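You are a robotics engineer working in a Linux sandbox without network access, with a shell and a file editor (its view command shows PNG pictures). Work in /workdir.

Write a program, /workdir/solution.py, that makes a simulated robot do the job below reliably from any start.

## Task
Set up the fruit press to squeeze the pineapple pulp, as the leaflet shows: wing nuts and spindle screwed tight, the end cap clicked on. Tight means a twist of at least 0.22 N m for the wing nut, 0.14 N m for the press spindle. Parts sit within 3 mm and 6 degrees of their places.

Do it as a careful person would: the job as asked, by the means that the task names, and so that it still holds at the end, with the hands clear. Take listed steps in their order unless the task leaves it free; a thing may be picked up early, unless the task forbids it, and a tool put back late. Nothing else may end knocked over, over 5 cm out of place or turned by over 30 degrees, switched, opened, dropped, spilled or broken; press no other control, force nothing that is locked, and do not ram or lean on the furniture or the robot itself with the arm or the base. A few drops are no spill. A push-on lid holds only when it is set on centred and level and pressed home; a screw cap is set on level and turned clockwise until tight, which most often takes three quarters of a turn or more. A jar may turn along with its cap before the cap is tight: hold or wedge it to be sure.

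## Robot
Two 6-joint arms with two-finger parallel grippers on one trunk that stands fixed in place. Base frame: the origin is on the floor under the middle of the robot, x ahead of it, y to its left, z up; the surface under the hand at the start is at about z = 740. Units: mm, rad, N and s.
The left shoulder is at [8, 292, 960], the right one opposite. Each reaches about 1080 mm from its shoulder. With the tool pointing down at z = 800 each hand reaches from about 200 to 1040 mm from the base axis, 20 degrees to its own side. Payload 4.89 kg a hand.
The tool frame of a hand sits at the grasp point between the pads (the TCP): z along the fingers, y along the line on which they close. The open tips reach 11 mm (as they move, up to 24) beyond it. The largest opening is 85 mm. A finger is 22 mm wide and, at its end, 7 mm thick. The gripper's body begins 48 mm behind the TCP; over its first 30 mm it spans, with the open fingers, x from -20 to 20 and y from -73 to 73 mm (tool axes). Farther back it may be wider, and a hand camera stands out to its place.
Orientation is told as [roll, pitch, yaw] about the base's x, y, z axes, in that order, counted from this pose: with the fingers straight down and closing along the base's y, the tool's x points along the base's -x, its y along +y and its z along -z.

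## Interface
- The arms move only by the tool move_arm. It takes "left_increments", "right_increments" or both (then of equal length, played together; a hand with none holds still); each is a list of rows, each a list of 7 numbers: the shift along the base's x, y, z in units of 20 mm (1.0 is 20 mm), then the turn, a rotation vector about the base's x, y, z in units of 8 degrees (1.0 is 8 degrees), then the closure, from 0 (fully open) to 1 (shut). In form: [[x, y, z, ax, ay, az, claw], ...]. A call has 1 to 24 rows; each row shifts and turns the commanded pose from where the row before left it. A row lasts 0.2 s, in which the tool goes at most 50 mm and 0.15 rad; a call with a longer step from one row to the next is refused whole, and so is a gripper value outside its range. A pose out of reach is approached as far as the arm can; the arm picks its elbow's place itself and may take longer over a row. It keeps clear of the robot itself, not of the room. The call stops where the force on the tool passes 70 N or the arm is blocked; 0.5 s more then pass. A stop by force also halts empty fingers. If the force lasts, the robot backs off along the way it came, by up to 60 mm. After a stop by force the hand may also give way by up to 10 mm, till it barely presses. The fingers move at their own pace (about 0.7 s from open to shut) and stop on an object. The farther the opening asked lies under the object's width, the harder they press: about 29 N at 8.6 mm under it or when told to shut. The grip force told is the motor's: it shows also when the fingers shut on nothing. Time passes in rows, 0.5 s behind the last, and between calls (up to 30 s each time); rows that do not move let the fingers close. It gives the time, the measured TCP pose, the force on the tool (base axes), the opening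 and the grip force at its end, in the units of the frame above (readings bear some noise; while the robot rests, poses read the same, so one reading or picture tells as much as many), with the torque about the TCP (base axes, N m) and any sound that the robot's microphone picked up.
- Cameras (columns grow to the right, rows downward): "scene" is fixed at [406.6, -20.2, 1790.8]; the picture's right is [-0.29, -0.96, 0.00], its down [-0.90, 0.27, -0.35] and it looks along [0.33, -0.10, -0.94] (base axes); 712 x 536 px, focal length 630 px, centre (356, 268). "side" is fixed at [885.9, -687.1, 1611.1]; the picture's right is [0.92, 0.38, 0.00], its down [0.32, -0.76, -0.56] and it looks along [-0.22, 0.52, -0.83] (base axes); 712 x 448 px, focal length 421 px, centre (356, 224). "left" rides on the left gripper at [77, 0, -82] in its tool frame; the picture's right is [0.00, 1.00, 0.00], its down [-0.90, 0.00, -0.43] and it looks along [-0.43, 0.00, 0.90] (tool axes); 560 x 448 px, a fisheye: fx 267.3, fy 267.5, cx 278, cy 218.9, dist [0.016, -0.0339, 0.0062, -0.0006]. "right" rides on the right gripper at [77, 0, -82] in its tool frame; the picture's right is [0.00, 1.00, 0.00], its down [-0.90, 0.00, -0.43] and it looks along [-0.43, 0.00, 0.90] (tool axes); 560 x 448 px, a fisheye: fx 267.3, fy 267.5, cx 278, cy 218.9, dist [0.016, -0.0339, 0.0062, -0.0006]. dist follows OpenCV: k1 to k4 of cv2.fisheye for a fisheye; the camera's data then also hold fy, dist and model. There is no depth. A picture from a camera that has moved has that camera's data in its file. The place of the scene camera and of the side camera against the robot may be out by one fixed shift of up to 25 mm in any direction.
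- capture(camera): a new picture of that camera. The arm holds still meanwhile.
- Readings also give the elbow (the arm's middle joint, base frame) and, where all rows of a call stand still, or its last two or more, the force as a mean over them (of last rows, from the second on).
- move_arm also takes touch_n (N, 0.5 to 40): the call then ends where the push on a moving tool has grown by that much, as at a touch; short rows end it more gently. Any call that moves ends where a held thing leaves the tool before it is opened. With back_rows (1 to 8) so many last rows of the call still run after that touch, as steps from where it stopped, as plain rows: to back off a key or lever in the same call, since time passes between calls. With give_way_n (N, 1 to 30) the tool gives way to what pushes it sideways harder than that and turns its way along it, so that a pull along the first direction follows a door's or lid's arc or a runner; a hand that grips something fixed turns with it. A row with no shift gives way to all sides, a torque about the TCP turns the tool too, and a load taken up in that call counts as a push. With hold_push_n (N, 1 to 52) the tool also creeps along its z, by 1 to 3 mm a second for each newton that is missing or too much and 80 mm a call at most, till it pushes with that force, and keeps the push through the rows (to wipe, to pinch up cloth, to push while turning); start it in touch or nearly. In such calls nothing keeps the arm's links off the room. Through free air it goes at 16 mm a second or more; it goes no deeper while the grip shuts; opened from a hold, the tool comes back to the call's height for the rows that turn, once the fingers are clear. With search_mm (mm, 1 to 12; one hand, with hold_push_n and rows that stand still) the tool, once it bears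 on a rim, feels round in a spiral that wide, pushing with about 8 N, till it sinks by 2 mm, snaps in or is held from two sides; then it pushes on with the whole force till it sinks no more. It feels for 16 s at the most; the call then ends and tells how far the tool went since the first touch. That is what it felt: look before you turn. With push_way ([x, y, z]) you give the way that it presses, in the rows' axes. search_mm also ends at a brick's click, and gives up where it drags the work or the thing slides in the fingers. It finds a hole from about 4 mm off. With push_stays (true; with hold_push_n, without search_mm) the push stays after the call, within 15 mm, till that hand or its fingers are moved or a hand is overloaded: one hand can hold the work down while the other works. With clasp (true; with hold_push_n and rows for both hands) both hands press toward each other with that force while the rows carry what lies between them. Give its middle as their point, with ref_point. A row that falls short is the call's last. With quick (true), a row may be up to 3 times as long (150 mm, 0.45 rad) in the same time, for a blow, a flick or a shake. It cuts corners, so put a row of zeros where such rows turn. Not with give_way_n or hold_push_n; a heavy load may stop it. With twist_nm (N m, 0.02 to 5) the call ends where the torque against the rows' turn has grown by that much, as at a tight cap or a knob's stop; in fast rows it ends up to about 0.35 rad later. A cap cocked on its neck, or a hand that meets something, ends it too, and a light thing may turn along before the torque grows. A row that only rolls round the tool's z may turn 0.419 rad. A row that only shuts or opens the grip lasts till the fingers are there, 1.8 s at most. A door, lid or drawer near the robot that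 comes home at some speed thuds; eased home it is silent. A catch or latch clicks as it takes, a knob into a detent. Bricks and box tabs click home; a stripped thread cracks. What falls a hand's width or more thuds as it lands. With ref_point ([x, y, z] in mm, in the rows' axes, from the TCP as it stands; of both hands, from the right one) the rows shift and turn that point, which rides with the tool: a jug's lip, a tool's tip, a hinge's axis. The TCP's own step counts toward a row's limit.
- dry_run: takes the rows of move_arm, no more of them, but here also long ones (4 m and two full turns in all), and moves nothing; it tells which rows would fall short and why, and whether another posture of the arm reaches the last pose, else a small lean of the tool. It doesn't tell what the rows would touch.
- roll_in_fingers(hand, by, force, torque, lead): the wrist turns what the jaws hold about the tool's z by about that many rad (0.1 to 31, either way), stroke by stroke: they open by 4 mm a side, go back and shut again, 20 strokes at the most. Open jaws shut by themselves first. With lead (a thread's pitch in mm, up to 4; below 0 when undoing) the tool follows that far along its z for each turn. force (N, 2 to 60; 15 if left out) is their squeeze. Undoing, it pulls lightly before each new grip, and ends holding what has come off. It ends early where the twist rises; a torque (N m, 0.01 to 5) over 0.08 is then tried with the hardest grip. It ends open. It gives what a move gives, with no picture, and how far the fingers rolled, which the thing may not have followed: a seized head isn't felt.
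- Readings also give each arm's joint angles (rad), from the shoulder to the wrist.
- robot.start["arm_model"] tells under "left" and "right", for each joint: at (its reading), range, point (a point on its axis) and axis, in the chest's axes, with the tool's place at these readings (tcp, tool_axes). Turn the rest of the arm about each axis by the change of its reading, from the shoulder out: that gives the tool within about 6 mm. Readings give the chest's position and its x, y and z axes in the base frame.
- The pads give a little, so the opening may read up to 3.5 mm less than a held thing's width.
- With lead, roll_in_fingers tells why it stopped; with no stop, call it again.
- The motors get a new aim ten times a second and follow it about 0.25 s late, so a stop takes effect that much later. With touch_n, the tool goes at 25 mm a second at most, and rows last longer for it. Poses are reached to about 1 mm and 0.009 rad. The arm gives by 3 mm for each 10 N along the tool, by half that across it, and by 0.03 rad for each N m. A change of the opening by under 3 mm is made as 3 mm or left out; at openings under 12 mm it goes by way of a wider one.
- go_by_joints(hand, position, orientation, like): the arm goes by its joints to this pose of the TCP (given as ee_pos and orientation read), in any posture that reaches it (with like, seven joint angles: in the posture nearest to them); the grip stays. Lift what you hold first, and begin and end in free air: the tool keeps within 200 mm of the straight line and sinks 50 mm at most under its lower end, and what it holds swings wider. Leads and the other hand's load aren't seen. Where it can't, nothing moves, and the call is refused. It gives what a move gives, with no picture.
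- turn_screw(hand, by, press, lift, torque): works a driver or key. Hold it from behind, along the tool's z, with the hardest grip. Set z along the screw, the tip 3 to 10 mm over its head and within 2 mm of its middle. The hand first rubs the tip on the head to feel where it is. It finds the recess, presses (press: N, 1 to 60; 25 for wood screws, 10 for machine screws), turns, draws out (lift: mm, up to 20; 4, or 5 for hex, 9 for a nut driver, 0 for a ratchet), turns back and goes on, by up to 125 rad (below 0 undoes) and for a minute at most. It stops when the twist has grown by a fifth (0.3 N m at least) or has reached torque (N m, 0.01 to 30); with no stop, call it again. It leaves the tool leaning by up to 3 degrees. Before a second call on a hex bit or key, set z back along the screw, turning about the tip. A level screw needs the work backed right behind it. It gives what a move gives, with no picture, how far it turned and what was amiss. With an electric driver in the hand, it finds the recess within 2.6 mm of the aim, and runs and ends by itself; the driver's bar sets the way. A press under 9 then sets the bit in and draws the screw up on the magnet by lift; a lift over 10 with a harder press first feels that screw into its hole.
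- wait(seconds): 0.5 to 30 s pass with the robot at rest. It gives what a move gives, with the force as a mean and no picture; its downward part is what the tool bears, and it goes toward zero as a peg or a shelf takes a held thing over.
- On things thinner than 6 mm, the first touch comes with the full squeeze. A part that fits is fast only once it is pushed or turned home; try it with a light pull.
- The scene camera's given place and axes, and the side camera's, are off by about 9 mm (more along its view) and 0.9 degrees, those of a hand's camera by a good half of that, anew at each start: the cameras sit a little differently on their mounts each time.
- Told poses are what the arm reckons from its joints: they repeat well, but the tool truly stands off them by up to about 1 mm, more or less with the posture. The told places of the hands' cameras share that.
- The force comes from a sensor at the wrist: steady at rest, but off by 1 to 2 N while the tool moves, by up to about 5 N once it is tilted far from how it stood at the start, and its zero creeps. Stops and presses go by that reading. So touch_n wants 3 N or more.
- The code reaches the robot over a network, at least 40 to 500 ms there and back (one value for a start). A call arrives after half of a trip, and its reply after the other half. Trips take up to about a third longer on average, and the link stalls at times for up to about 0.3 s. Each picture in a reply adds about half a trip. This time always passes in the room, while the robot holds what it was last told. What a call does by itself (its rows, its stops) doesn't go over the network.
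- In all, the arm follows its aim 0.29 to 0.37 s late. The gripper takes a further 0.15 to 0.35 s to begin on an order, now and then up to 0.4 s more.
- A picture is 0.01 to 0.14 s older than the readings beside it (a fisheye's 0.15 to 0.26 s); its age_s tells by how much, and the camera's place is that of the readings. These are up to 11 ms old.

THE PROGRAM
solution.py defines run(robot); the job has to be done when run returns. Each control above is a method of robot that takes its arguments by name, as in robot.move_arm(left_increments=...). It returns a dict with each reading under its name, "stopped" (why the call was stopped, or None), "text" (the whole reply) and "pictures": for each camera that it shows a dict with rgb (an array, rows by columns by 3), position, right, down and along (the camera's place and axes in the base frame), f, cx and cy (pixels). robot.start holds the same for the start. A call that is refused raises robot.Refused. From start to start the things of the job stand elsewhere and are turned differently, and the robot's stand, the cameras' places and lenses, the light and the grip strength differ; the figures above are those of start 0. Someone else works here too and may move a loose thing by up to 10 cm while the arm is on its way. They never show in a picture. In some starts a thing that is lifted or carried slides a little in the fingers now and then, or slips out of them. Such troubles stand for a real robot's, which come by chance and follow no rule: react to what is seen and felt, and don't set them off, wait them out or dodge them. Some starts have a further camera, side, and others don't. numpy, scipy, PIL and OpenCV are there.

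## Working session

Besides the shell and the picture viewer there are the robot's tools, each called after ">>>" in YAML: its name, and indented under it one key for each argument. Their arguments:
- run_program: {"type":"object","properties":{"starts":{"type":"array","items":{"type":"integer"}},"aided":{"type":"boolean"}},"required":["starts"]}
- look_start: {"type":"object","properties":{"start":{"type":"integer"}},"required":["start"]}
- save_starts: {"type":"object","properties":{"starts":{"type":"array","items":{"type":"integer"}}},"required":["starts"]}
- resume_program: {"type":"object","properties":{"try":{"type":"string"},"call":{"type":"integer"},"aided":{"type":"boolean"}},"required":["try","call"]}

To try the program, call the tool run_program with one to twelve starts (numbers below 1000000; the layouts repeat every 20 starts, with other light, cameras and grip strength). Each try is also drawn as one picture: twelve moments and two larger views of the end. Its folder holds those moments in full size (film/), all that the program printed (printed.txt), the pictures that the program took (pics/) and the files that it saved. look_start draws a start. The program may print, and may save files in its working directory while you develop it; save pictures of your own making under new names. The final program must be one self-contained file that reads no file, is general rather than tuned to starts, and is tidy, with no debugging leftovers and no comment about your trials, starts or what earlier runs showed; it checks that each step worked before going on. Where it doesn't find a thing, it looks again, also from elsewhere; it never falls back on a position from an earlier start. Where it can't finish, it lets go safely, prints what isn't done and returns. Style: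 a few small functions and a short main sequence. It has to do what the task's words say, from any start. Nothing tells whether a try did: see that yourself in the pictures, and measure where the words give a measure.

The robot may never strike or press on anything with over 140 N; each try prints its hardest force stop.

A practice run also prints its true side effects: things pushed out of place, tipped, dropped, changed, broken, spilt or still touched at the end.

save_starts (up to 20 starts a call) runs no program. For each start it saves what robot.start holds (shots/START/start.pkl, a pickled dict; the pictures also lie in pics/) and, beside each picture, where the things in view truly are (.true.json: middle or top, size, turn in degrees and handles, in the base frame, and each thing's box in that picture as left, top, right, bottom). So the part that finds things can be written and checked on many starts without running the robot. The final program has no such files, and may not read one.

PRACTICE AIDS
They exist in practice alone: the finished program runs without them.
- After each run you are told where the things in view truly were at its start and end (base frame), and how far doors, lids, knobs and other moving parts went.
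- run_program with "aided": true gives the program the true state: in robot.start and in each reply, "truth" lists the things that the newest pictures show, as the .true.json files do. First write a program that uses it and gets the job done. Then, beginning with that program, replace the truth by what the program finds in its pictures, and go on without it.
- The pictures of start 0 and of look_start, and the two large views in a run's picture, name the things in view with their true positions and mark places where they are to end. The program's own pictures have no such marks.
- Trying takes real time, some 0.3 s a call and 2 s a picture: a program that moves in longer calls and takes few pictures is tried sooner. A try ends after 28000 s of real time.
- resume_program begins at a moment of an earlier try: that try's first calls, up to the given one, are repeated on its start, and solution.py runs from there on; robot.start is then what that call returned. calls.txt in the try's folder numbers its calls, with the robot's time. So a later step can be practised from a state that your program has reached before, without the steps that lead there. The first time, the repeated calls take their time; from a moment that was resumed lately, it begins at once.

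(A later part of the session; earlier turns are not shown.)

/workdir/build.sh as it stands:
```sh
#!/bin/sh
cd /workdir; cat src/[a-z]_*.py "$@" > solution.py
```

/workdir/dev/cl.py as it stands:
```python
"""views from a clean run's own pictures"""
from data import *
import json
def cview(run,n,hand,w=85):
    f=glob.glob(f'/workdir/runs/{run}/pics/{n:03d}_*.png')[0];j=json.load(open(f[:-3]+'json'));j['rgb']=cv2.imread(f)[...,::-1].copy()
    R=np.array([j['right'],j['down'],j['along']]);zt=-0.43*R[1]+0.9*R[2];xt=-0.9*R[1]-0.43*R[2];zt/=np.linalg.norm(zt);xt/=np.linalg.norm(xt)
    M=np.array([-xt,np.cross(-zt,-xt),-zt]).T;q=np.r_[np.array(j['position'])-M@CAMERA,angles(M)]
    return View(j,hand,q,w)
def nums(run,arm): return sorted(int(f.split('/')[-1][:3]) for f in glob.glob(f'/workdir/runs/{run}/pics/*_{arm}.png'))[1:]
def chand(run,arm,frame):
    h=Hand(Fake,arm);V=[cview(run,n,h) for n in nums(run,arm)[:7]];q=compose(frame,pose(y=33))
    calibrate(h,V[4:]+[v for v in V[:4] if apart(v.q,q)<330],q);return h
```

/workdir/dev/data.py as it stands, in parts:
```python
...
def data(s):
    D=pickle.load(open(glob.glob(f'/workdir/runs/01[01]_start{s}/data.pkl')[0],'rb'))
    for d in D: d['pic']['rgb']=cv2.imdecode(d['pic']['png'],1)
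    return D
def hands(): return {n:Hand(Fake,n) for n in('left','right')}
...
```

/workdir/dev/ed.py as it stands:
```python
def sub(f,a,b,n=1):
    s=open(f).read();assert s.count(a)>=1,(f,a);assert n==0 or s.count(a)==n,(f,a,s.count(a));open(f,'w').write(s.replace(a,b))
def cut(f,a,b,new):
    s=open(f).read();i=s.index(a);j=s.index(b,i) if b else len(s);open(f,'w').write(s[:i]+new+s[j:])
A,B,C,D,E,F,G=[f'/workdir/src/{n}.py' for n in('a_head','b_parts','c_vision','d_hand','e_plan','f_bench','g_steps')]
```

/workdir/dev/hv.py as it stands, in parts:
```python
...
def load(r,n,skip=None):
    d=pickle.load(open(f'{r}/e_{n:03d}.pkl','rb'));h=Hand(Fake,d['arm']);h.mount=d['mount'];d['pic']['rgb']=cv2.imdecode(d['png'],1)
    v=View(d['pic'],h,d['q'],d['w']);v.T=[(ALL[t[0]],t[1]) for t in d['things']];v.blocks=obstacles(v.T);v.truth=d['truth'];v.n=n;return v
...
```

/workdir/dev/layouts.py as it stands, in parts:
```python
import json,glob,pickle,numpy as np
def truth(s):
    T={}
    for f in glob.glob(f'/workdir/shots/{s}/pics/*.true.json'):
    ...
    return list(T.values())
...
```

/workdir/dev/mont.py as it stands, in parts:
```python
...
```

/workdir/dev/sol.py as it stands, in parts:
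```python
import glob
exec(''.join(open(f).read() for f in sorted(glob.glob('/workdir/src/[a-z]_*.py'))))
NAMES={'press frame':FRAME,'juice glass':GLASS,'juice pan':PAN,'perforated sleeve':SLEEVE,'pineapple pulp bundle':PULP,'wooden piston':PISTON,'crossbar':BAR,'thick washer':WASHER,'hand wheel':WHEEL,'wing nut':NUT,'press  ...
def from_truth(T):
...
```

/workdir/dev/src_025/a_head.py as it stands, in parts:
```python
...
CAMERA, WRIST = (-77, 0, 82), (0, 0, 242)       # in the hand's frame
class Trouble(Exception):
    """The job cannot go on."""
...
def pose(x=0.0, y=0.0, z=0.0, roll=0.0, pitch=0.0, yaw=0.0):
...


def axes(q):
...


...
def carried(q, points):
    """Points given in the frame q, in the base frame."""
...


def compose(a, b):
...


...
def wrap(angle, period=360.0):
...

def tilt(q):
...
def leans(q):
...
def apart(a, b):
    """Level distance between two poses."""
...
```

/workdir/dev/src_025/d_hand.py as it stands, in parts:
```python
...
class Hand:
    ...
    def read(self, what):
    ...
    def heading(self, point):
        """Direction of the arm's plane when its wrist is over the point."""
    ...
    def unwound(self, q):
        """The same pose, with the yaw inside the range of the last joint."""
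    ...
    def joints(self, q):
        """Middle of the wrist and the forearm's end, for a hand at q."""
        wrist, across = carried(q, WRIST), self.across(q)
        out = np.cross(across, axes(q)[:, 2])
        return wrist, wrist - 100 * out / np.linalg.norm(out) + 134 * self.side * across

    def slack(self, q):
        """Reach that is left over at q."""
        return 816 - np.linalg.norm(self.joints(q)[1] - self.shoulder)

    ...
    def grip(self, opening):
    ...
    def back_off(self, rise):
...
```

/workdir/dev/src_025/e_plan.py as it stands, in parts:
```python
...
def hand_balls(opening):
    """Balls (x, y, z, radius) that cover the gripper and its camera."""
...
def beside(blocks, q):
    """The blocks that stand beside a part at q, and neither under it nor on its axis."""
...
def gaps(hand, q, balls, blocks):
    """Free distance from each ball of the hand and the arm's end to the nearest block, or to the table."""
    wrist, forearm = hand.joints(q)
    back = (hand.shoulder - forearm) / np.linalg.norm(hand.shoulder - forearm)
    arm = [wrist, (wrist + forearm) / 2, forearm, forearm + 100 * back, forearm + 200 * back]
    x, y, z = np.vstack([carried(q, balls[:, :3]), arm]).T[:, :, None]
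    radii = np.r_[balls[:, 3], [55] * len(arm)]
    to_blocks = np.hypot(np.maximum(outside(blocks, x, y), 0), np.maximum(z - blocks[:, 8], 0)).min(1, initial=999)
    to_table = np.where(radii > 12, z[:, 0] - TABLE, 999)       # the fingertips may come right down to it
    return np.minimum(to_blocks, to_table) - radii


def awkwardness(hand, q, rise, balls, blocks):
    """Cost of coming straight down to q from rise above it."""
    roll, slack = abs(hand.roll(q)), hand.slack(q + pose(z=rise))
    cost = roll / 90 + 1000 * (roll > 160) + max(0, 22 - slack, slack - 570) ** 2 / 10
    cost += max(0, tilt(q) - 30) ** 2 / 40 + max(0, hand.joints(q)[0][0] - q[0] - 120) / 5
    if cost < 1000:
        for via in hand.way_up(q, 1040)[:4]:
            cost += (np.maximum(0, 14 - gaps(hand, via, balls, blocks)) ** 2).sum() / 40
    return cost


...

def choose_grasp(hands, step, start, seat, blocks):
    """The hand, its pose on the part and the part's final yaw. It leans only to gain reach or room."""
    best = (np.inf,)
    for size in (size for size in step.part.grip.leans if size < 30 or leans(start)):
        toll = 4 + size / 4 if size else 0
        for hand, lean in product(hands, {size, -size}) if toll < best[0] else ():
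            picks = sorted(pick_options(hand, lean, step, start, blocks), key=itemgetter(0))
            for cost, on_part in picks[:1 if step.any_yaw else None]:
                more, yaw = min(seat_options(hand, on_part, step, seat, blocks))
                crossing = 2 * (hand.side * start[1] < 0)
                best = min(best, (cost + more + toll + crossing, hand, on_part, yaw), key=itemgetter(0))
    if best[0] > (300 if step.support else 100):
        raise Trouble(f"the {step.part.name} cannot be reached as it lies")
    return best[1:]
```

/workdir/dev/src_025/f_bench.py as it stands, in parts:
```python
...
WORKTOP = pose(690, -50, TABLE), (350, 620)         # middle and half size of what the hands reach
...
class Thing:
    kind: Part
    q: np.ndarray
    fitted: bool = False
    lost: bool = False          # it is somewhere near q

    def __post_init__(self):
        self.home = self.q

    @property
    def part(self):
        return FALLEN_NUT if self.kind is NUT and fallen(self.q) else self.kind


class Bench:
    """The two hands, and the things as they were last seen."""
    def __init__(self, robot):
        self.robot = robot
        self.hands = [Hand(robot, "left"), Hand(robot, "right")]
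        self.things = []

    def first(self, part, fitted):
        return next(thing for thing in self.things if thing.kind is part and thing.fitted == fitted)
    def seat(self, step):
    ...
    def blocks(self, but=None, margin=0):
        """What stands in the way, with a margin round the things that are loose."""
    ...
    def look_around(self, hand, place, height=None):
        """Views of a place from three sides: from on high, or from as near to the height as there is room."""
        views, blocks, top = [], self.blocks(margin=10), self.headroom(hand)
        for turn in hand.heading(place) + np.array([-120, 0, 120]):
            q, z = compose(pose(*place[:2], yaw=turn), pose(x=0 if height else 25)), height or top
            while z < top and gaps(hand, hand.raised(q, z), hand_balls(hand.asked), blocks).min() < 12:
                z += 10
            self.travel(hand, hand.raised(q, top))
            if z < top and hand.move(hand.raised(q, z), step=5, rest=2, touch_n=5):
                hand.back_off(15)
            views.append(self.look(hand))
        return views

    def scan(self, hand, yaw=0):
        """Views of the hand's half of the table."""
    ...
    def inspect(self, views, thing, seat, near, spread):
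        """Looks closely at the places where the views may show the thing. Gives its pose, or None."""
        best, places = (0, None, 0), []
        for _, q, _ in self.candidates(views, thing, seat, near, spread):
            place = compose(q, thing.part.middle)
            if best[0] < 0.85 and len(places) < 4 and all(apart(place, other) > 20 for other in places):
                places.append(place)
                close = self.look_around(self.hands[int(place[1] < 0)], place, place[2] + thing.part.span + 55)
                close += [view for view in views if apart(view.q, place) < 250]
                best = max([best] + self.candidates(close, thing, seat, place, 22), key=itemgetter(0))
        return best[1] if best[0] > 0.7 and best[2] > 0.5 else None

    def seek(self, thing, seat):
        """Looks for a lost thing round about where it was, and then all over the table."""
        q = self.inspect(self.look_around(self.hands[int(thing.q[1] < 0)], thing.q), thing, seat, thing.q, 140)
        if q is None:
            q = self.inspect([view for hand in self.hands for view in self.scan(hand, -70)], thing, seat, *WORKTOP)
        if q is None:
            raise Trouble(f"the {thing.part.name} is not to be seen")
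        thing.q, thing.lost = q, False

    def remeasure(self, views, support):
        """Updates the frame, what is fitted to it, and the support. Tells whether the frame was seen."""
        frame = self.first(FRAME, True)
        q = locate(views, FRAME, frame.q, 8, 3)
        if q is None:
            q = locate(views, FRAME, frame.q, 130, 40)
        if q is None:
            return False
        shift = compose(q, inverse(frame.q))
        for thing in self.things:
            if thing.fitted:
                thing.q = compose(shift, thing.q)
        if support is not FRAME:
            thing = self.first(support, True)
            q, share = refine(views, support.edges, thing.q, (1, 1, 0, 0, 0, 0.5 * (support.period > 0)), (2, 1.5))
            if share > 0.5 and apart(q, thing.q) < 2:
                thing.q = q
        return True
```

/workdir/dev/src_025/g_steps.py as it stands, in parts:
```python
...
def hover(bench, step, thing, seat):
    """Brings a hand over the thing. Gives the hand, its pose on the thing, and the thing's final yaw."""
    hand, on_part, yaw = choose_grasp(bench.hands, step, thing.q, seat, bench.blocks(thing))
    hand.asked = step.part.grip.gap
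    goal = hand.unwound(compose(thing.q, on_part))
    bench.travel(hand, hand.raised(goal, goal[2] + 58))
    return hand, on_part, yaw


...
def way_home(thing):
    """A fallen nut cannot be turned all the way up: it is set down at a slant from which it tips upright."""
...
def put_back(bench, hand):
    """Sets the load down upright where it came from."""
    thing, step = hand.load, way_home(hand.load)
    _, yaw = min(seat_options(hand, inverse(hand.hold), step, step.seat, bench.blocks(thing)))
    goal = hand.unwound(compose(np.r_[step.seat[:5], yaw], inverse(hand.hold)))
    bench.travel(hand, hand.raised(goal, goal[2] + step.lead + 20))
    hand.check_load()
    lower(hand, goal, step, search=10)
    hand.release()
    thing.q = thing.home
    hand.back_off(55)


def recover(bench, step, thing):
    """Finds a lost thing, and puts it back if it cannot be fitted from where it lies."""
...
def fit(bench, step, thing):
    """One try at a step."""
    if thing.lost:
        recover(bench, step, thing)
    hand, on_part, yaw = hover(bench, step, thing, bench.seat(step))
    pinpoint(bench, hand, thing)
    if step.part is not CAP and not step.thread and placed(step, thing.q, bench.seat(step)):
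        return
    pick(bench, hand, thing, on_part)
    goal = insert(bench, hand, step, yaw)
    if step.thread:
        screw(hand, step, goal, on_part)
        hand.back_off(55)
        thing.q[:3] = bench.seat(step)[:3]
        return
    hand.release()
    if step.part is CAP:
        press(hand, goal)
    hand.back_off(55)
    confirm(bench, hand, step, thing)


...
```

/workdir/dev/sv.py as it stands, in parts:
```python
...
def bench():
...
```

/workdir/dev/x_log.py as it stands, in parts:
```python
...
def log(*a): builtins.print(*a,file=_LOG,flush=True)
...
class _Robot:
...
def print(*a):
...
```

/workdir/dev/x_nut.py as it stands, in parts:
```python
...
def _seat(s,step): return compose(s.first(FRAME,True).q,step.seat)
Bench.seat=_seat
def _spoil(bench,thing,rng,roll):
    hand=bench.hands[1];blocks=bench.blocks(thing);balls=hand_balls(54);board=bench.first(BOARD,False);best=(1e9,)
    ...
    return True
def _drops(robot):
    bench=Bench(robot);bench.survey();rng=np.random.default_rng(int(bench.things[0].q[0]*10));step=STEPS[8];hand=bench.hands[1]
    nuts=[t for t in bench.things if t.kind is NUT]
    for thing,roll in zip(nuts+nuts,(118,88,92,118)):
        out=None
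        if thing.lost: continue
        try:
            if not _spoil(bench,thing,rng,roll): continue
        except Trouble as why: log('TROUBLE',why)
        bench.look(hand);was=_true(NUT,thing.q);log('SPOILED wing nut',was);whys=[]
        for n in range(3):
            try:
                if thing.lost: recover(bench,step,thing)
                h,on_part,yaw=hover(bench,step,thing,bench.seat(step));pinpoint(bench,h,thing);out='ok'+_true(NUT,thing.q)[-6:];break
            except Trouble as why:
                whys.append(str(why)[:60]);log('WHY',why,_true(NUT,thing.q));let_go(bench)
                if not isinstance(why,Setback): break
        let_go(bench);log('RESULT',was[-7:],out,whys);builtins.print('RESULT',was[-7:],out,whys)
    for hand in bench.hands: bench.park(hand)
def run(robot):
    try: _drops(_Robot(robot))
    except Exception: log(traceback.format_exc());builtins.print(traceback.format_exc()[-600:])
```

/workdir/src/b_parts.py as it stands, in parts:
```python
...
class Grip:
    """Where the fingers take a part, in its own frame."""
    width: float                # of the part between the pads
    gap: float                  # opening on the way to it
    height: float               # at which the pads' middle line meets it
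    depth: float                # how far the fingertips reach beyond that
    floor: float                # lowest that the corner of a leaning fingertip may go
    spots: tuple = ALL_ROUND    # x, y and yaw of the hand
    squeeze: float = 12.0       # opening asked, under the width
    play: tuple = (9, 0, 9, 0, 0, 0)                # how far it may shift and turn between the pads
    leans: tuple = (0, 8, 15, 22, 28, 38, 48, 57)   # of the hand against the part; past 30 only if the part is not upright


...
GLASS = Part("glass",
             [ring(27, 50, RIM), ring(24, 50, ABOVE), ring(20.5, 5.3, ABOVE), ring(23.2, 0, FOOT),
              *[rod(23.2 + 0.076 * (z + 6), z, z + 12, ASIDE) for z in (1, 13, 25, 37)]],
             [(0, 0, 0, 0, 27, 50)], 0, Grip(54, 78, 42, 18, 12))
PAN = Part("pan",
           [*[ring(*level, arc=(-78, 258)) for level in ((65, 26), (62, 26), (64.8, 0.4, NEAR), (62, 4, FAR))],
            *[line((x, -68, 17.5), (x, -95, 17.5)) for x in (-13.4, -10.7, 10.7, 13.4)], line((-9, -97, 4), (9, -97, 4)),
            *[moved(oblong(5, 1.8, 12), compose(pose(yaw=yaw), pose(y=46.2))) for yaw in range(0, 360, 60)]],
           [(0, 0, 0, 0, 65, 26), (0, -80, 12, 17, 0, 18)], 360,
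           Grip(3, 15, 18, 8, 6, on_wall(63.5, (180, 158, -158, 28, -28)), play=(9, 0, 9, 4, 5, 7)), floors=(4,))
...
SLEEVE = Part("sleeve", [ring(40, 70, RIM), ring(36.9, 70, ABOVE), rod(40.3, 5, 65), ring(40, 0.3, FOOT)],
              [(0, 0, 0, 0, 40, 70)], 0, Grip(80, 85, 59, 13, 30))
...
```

View /tmp/m.png

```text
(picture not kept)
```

```bash
cd /workdir/dev && export OMP_NUM_THREADS=1 && cat > sv2.py <<'E'
from sv import *
for yaw in(-112,68):
    b,th=bench();th.q=compose(pose(928.7,-100.6,780,90,0,yaw),-SLEEVE.middle);st=way_home(th)
    try:
        hd,g,y=choose_grasp(b.hands,st,th.q,st.seat,b.blocks(th));q=hd.unwound(compose(th.q,g));print(yaw,hd.name,'hand',q,'tilt',tilt(q).round(),'joints',*hd.joints(q),'slack',hd.slack(q).round(),'\n gaps',gaps(hd,q,hand_balls(85),b.blocks(th)).round(),'cost',awkwardness(hd,q,45,hand_balls(85),beside(b.blocks(th),th.q)))
    except Trouble as e: print(yaw,e)
E
python3 sv2.py; cat /tmp/ns_ha.txt; sed -n 100,135p ../runs/025_start118/calls.txt | awk '{printf "%s %s %s; ",$1,$2,substr($4,1,1)}'
```

```text
[-2.8  2.7 11.5 -0.4  0.2  0.1]
-112 right hand [906.4 -91.6 780.1  34.5  28.1 176. ] tilt 43.0 joints [822.2  51.9 955.8] [ 783.7 -110.4  944. ] slack 29.0 
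 gaps [ 72.  73.  81.  68.  67.  66. 119. 126. 113.  26.  47.  61.  25.  50.
 125.  75.  18.  25.  19.  66.] cost 6.132595936583843
68 the sleeve cannot be reached as it lies
0/48 t90      rank [(0, 1)] | OK  true .99/.61 t 93 false .69/.41 t 87 d14
0/210 t90     rank [(1, 6)] | OK  true .83/.51 t 90 false .71/.39 t 88 d17
12/48 t90     rank [(0, 0)] | OK  true .91/.59 t 93 false .73/.43 t 88 d12
12/178 t125   rank [(0, 14)] | OK  true .98/.59 t123 false .75/.38 t 96 d15
12/236 t90    rank [(0, 1)] | OK  true 1.04/.63 t 91 false .63/.33 t 95 d22
17/48 t90     rank [(0, 1)] | OK  true 1.03/.65 t 93 false .75/.46 t 86 d21
17/180 t125   rank [(0, 0)] | OK  true .97/.51 t123 false .69/.44 t 85 d27
17/252 t125   rank [(0, 1)] | OK  true .98/.56 t121 false .68/.42 t 93 d16
3/48 t90      rank [(0, 1)] | OK  true .95/.57 t 91 false .77/.47 t 93 d13
3/168 t125    rank [(0, 0)] | OK  true .90/.58 t124 false .66/.48 t 50 d10
5/48 t90      rank [(0, 0)] | OK  true .90/.51 t 93 false .71/.41 t 92 d13
5/214 t90     rank [(0, 0)] | OK  true .98/.59 t 91 false .64/.40 t 85 d12
9/48 t90      rank [(0, 1)] | OK  true 1.07/.67 t 90 false .72/.44 t 87 d15
9/165 t90     rank [(1, 1)] | OK  true .89/.51 t 88 false .76/.39 t 96 d18
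0/d_08 t0     rank [(0, 1)] | OK  true 1.14/.71 t  0 false .78/.40 t  0 d9
0/d_09 t43    rank [(1, 0)] | OK  true .86/.68 t 45 false .68/.42 t 93 d10
1/d_09 t125   rank [(0, 1)] | OK  true 1.04/.69 t123 false .74/.43 t 95 d16
10/d_09 t127  rank [(0, 1)] | OK  true 1.06/.68 t125 false .68/.38 t 90 d14
13/d_09 t90   rank [(0, 1)] | OK  true .90/.56 t 90 false .75/.45 t 98 d26
3/d_08 t125   rank [(2, 10)] | OK  true 1.08/.70 t123 false .81/.51 t 87 d10
5/d_08 t125   rank [(0, 1)] | OK  true 1.11/.63 t125 false .86/.46 t 87 d16
7/d_08 t0     rank [(2, 0)] | OK  true 1.08/.67 t  0 false .76/.41 t  0 d9
7/d_09 t0     rank [(0, 1)] | OK  true 1.07/.65 t  0 false .75/.45 t  0 d8
58            rank [(1, 3)] | OK  true .82/.54 t 91 false .63/.33 t 94 d19
121           rank [(2, 17)] | OK  true .86/.57 t 90 false .81/.43 t 87 d17
107           rank [(0, 0)] | OK  true 1.11/.66 t125 false .72/.38 t 89 d16
100 212.9 m; 101 213.8 m; 102 218.5 m; 103 222.4 m; 104 222.5 c; 105 226.6 m; 106 226.7 c; 107 231.0 m; 108 231.1 c; 109 258.2 m; 110 260.7 m; 111 264.2 m; 112 264.3 c; 113 269.2 m; 114 272.7 m; 115 272.7 c; 116 277.7 m; 117 281.2 m; 118 281.2 c; 119 310.6 m; 120 311.6 m; 121 312.7 m; 122 313.6 m; 123 317.9 m; 124 318.8 m; 125 324.2 m; 126 327.7 m; 127 327.8 c; 128 331.9 m; 129 332.0 c; 130 336.3 m; 131 336.4 c; 132 362.7 m; 133 365.0 m; 134 370.5 m; 135 373.5 m; <string>:755: UserWarning: Gimbal lock detected. Setting third angle to zero since it is not possible to uniquely determine all angles.
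<string>:767: UserWarning: Gimbal lock detected. Setting third angle to zero since it is not possible to uniquely determine all angles.
```

```bash
cd /workdir/dev && export OMP_NUM_THREADS=1 && cat t3.py && python3 - <<'E'
from ed import *
sub(D,'''        """Middle of the wrist and the forearm's end, for a hand at q."""
        wrist, across = carried(q, WRIST), self.across(q)
        out = np.cross(across, axes(q)[:, 2])
        return wrist, wrist - 100 * out / np.linalg.norm(out) + 134 * self.side * across
''','''        """Middle of the wrist, the joint before it and the forearm's end, for a hand at q."""
        wrist, across = carried(q, WRIST), self.across(q)
        out = np.cross(across, axes(q)[:, 2])
        bend = wrist - 100 * out / np.linalg.norm(out)
        return wrist, bend, bend + 134 * self.side * across
''')
sub(D,"self.joints(q)[1] - self.shoulder","self.joints(q)[2] - self.shoulder")
sub(E,'''    wrist, forearm = hand.joints(q)
    back = (hand.shoulder - forearm) / np.linalg.norm(hand.shoulder - forearm)
    arm = [wrist, (wrist + forearm) / 2, forearm, forearm + 100 * back, forearm + 200 * back]
    x, y, z = np.vstack([carried(q, balls[:, :3]), arm]).T[:, :, None]
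    radii = np.r_[balls[:, 3], [55] * len(arm)]
''','''    wrist, bend, forearm = hand.joints(q)
    back = (hand.shoulder - forearm) / np.linalg.norm(hand.shoulder - forearm)
    arm = [wrist, (wrist + bend) / 2, *np.linspace(bend, forearm, 3), *(forearm + back * far for far in (65, 130, 195))]
    x, y, z = np.vstack([carried(q, balls[:, :3]), arm]).T[:, :, None]
    radii = np.r_[balls[:, 3], [50] * len(arm)]
''')
sub(B,"leans: tuple = (0, 8, 15, 22, 28, 38, 48, 57)   # of the hand against the part; past 30 only if the part is not upright",
      "leans: tuple = (0, 8, 15, 22, 28, 38, 48, 57, 67)       # of the hand; past 30 only on a part that is not upright")
sub(E,'''def choose_grasp(hands, step, start, seat, blocks):
    """The hand, its pose on the part and the part's final yaw. It leans only to gain reach or room."""
''','''def choose_grasp(hands, step, start, seat, blocks, tried=()):
    """The hand, its pose on the part and the part's final yaw. It leans only to gain reach or room.

    The hands and leans that were tried in vain come last.
    """
''')
sub(E,'''                crossing = 2 * (hand.side * start[1] < 0)
                best = min(best, (cost + more + toll + crossing, hand, on_part, yaw), key=itemgetter(0))
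''','''                more += 2 * (hand.side * start[1] < 0) + 25 * tried.count((hand, size))
                best = min(best, (cost + more + toll, hand, on_part, yaw), key=itemgetter(0))
''')
sub(E,"(300 if step.support else 100)","(300 if step.support else 120)")
sub(F,'''    lost: bool = False          # it is somewhere near q
''','''    lost: bool = False          # it is somewhere near q
    tried: tuple = ()           # hands and leans that have gone for it since it last stood upright
''')
sub(G,'''    hand, on_part, yaw = choose_grasp(bench.hands, step, thing.q, seat, bench.blocks(thing))
''','''    hand, on_part, yaw = choose_grasp(bench.hands, step, thing.q, seat, bench.blocks(thing), thing.tried)
    thing.tried = (*thing.tried, (hand, round(tilt(on_part)))) if leans(thing.q) else ()
''')
sub(G,"    if thing.lost:\n        recover(bench, step, thing)","    if thing.lost or leans(thing.q):\n        recover(bench, step, thing)")
sub(G,"    thing.q = thing.home\n    hand.back_off(55)","    thing.q, thing.tried = thing.home, ()\n    hand.back_off(55)")
sub(F,"        self.things = []\n","        self.things = []\n        self.aspect = 0         # turn of the sides from which a place is looked at\n")
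sub(F,"for turn in hand.heading(place) + np.array([-120, 0, 120]):","for turn in hand.heading(place) + self.aspect + np.array([-120, 0, 120]):")
sub(F,"best[0] > 0.7 and best[2] > 0.5","best[0] > 0.7 and best[2] > 0.48")
cut(F,"    def seek(self","    def remeasure",'''    def seek(self, thing, seat):
        """Looks for a lost thing round about where it was, then all over the table, and then anew from other sides."""
        for yaw in (-70, 70):
            q = self.inspect(self.look_around(self.hands[int(thing.q[1] < 0)], thing.q), thing, seat, thing.q, 140)
            if q is None:
                q = self.inspect([view for hand in self.hands for view in self.scan(hand, yaw)], thing, seat, *WORKTOP)
            self.aspect = wrap(self.aspect + 30, 90)
            if q is not None:
                thing.q, thing.lost = q, False
                return
        raise Trouble(f"the {thing.part.name} is not to be seen")

''')
E
grep -n "joints(" ../src/*.py | cut -c1-150; python3 sv2.py 2>&1 | grep -v Gimbal
```

```text
from data import *
from layouts import truth
from multiprocessing import Pool
def one(a):
    s,dx,dy,dyaw=a
    T=[Thing(p,q+pose(dx,dy),p is FRAME) for p,q in from_truth(truth(s))];b=Bench(Fake);b.things=T;o=''
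    f=b.first(FRAME,True);f.q[5]+=dyaw
    for st in STEPS:
        t=b.first(st.part,False)
        try: h,g,y=choose_grasp(b.hands,st,t.q,b.seat(st),b.blocks(t));o+=f' {st.part.name[:3]}:{g[4]:.0f}'*bool(abs(g[4])>20)
        except Trouble: o+=f' !!{st.part.name}';y=b.seat(st)[5]
        t.q=np.r_[b.seat(st)[:5],y];t.fitted=True
    return f'{a} frame {f.q[[0,1,5]].round()}{o}'
if __name__=='__main__':
    print([(s,*from_truth([t for t in truth(s) if t["name"]=="press frame"])[0][1][[0,1,5]].round().astype(int).tolist()) for s in range(20)])
    C=[(9,25,0,0),(9,15,-60,0),(9,0,0,35),(9,0,0,-70),(16,30,0,0),(16,20,0,180),(14,40,0,0),(19,30,0,90),(0,40,0,0),(7,-60,0,0),(4,-60,0,0),(3,-60,-60,0),(10,-50,0,0),(2,0,-60,0),(1,0,80,0)]
    for o in Pool(2).imap(one,C): print(o,flush=True)
../src/d_hand.py:40:    def joints(self, q):
../src/d_hand.py:49:        return 816 - np.linalg.norm(self.joints(q)[2] - self.shoulder)
../src/e_plan.py:19:    wrist, bend, forearm = hand.joints(q)
../src/e_plan.py:33:    cost += max(0, tilt(q) - 30) ** 2 / 40 + max(0, hand.joints(q)[0][0] - q[0] - 120) / 5
[-2.8  2.7 11.5 -0.4  0.2  0.1]
-112 left hand [ 906.4  -91.6  780.    43.2   43.  -169.4] tilt 58.0 joints [757.5  48.9 909.1] [703.2  66.8 827. ] [745.2 194.1 827. ] slack 82.0 
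 gaps [ 71.  75.  78.  55.  44.  44. 121. 126. 109.  17.  33.  48.  -1.   8.
 113.  42.  45.  37.  37.  37.  49.  61.  72.] cost 27.255496217858724
68 the sleeve cannot be reached as it lies
```

```bash
cd /workdir/dev && export OMP_NUM_THREADS=1 && cat > t5.py <<'E'
import sys,glob,warnings;warnings.simplefilter('ignore')
from layouts import truth
from multiprocessing import Pool
def ns(d):
    import types;m=types.ModuleType('m'+d[-3:]);sys.modules[m.__name__]=m;exec(''.join(open(f).read() for f in sorted(glob.glob(d+'/[a-z]_*.py')))+open('sol.py').read().split('\n',2)[2],m.__dict__);return m
O,N=ns('/workdir/dev/src_025'),ns('/workdir/src')
def plans(m,s):
    np=m.np;T=[m.Thing(p,q,p is m.FRAME) for p,q in m.from_truth(truth(s))];b=m.Bench(m.Fake);b.things=T;o=[]
    for st in m.STEPS:
        t=b.first(st.part,False);B=b.blocks(t);h,g,y=m.choose_grasp(b.hands,st,t.q,b.seat(st),B);e=np.r_[b.seat(st)[:5],y]
        G=[m.gaps(h,h.unwound(m.compose(q,g)),m.hand_balls(st.part.grip.gap),m.beside(B,q)) for q in(t.q,e)]
        o.append((st.part.name,h.name[0],round(m.tilt(g)),round(m.compose(t.q,g)[5]),round(m.compose(e,g)[5]),round(min(x[:15].min() for x in G)),round(min(x[15:].min() for x in G))));t.q=e;t.fitted=True
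    return o
def one(s):
    try: A,B=plans(O,s),plans(N,s)
    except StopIteration: return f'{s} incomplete truth'
    return f'{s:2d} hand{min(b[5] for b in B)} arm{min(b[6] for b in B)} '+' '.join(f'{a}->{b[1:]}' for a,b in zip(A,B) if a[:5]!=b[:5]).replace("'",'').replace(', ',' ')
if __name__=='__main__':
    for o in Pool(2).imap(one,range(20)): print(o,flush=True)
E
time timeout 550 python3 t5.py
```

```text
 0 hand5 arm43 
 1 hand5 arm66 
 2 hand5 arm62 
 3 hand5 arm5 
 4 hand5 arm64 
 5 hand5 arm64 
 6 hand4 arm62 
 7 hand5 arm58 
 8 hand4 arm8 
 9 hand4 arm64 
10 hand5 arm67 
11 hand5 arm15 
12 hand5 arm44 
13 hand5 arm14 
14 hand5 arm44 
15 hand4 arm41 
16 hand5 arm71 
17 hand5 arm22 
18 hand5 arm12 (sleeve l 15 -22 -45 20 70)->(r 15 83 45 20 12)
19 hand5 arm71 
real	1m14.271s
user	2m17.645s
sys	0m0.127s
```

```bash
cd /workdir/dev && export OMP_NUM_THREADS=1 && python3 - <<'E'
from ed import *
sub(E,"[50] * len(arm)","[55] * len(arm)")
sub(E,'''            cost += (np.maximum(0, 14 - gaps(hand, via, balls, blocks)) ** 2).sum() / 40
''','''            free = gaps(hand, via, balls, blocks)
            cost += (np.minimum(free - 14, 0) ** 2 / 40 + np.minimum(free + 2, 0) ** 2 / 6).sum()
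''')
sub(E,"(300 if step.support else 120)","(300 if step.support else 150)")
E
timeout 550 python3 t5.py | grep -e '->' ; python3 sv2.py 2>&1 | grep -v Gimbal; sed -i 's/(2,8)/(0,2,8,18)/' t4.py; timeout 300 python3 t4.py 2>&1 | grep -v Gimbal
```

```text
 3 hand5 arm6 (glass r 0 9 12 23 10)->(l 0 -51 12 23 6)
18 hand5 arm14 (sleeve l 15 -22 -45 20 70)->(l 15 -37 -45 20 25)
[-2.8  2.7 11.5 -0.4  0.2  0.1]
-112 left hand [ 906.4  -91.6  780.    43.2   43.  -169.4] tilt 58.0 joints [757.5  48.9 909.1] [703.2  66.8 827. ] [745.2 194.1 827. ] slack 82.0 
 gaps [ 71.  75.  78.  55.  44.  44. 121. 126. 109.  17.  33.  48.  -1.   8.
 113.  37.  40.  32.  32.  32.  44.  56.  67.] cost 27.255496217858724
68 the sleeve cannot be reached as it lies
 0  8 90:r-1z3t12/47 90:r1z3t12/47 90:r-1z3t12/47 126:r0z7t38/55 90:r-1z3t12/47 90:r1z3t12/47 90:r1z3t12/47 126:r0z7t38/55
 2  7 90:r-1z3t12/47 126:r-0z7t38/55 90:r-1z3t12/47 126:r0z7t38/55 90:r1z3t12/47 126:-- 90:r-1z3t12/47 90:r-1z3t12/47
 8  6 90:r1z3t12/47 126:-- 90:r1z3t12/47 126:r0z7t38/55 90:r1z3t12/47 90:r-1z3t12/47 126:-- 90:r1z3t12/47
18  8 126:r0z7t38/55 90:r1z3t12/47 126:r0z7t38/55 126:r0z7t38/55 126:r0z7t38/55 90:r-1z3t12/47 90:r-1z3t12/47 126:r0z7t38/55
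```

```bash
cd /workdir/dev && export OMP_NUM_THREADS=1 && time timeout 570 python3 v6.py
```

```text
 0 gla .77/.34 pan .74/.29 sau .67/.38 sle .81/.30 pis .84/.39 cro .94/.42 boa .75/.35 blo .76/.35 whe .79/.50 43s
 1 gla .67/.39 pan .62/.33 sau .62/.42 sle .62/.31 pis .55/.42 cro .76/.49 boa .71/.37 blo .64/.42 whe .70/.43 45s
 2 gla .75/.33 pan .68/.30 sau .68/.36 sle .74/.27 pis .78/.40 cro .88/.40 boa .70/.33 blo .67/.35 whe .75/.47 43s
 3 gla .69/.34 pan .67/.28 sau .71/.38 sle .68/.27 pis .74/.39 cro .84/.40 boa .69/.32 blo .63/.30 whe .73/.38 45s
 4 gla .74/.35 pan .67/.34 sau .75/.39 sle .68/.32 pis .77/.41 cro .91/.40 boa .71/.35 blo .69/.39 whe .76/.44 45s
 5 gla .66/.30 pan XXX.00/.40 sau .69/.39 sle .66/.26 pis .79/.37 cro .89/.40 boa .71/.34 blo .67/.29 whe .73/.44 46s
 6 gla .68/.33 pan .70/.35 sau .73/.47 sle .75/.39 pis .77/.44 cro .84/.38 boa .69/.34 blo .74/.37 whe .75/.44 43s
 7 gla .70/.34 pan .66/.29 sau .76/.35 sle .69/.28 pis .77/.39 cro .84/.39 boa .71/.34 blo .70/.28 whe .63/.44 44s
 8 gla .65/.35 pan .57/.31 sau .63/.41 sle .63/.37 pis .69/.39 cro .78/.37 boa .69/.35 blo .69/.31 whe .70/.39 43s
 9 gla XXX.00/.39 pan .68/.32 sau .75/.46 sle .74/.38 pis .80/.48 cro .89/.46 boa .73/.28 blo .71/.28 whe .71/.43 43s
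10 gla .63/.38 pan .56/.34 sau .58/.36 sle .64/.30 pis .62/.40 cro .57/.36 boa .56/.28 blo .54/.33 whe .58/.39 46s
11 gla .71/.32 pan .67/.28 sau .81/.40 sle .73/.27 pis .76/.45 cro .82/.42 boa .72/.37 blo .74/.34 whe .72/.45 46s
12 gla .69/.35 pan .68/.31 sau .75/.38 sle .78/.31 pis .81/.44 cro .89/.45 boa .70/.35 blo .71/.38 whe .72/.46 45s
13 gla .76/.33 pan .67/.29 sau .73/.41 sle .63/.33 pis .80/.44 cro .86/.39 boa .74/.37 blo .72/.44 whe .77/.48 45s
14 gla .60/.30 pan XXX.00/.44 sau .66/.37 sle .66/.28 pis .77/.46 cro .90/.48 boa .70/.28 blo .68/.42 whe .70/.46 45s
15 gla XXX.00/.36 pan .66/.33 sau .69/.39 sle .66/.34 pis .75/.40 cro .82/.35 boa .72/.34 blo .69/.41 whe .73/.38 46s
16 gla .73/.32 pan .67/.30 sau .69/.41 sle .71/.29 pis .83/.42 cro .91/.43 boa .74/.37 blo .68/.32 whe .80/.41 46s
17 gla .63/.31 pan .64/.29 sau .66/.31 sle .68/.31 pis .74/.40 cro .81/.40 boa .71/.36 blo .68/.35 whe .72/.39 47s
18 gla .72/.31 pan .63/.33 sau .71/.38 sle .45/.41 pis .74/.46 cro .79/.44 boa .69/.35 blo .69/.33 whe .69/.46 47s
19 gla .72/.39 pan .70/.33 sau .75/.40 sle .75/.34 pis .80/.45 cro .87/.53 boa .72/.35 blo .66/.44 whe .78/.42 44s
real	7m33.534s
user	14m10.440s
sys	0m35.572s
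```

```bash
cd /workdir/dev && export OMP_NUM_THREADS=1 && python3 - <<'E'
from data import *
for s,P in((5,PAN),(9,GLASS),(14,PAN),(15,GLASS),(18,SLEEVE)):
    ds=[d for d in data(s) if d['tag'] in('survey','calib')];o=[]
    for i,d in enumerate(ds):
        for p,q in from_truth(d['truth']):
            if p is P and(not o or apart(o[-1][1],q)>3): o.append((i,q))
    print(s,P.name,len(ds),[(i,q[:2].round().tolist()) for i,q in o])
E
```

```text
5 pan 14 [(0, [839.0, 128.0]), (7, [912.0, 96.0])]
9 glass 14 [(0, [589.0, 104.0]), (7, [628.0, 39.0])]
14 pan 14 [(0, [873.0, 303.0]), (7, [959.0, 301.0])]
15 glass 14 [(0, [844.0, 177.0]), (7, [847.0, 105.0])]
18 sleeve 14 [(0, [900.0, -40.0]), (7, [848.0, -88.0])]
```

```bash
cd /workdir && python3 - <<'E'
s=open('dev/x_nut.py').read()
s=s.replace("Bench.seat=_seat\n","")
s=s.replace("def _drops(robot):\n","def _nuts(robot):\n    Bench.seat=_seat;globals()['_drops']=1\n")
s=s.replace("(118,88,92,118)","(88,92,118,90)").replace("if thing.lost: recover(bench,step,thing)","if thing.lost or leans(thing.q): recover(bench,step,thing)")
s=s[:s.index("def run(robot):")]+'''def run(robot):
    f=[t['centre'] for t in robot.start['truth'] if t['name']=='press frame'][0]
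    full=any(apart(np.array(f),np.array(p))<4 for p in((796,41),(691,-135)))
    try: (_run if full else _nuts)(_Robot(robot))
    except Exception: log(traceback.format_exc());builtins.print(traceback.format_exc()[-600:])
    raise RuntimeError('practice harness, not a solution')
'''
open('dev/x_nut.py','w').write(s)
E
./build.sh dev/x_log.py dev/x_nut.py && python3 -c "import solution" && python3 -c "
import pickle
for s in (0,1,3,7,12,16,18):
    d=pickle.load(open(f'shots/{s}/start.pkl','rb'));print(s,'truth' in d,end=' ')
import json,glob
for s in (0,1,4,7,11,12,16,18): print(s,any(t['name']=='press frame' for f in glob.glob(f'shots/{s}/pics/*.true.json') for t in json.load(open(f))['things']),end=' ')
"
```

```text
0 False 1 False 3 False 7 False 12 False 16 False 18 False 0 True 1 True 4 True 7 True 11 True 12 True 16 True 18 True 
```

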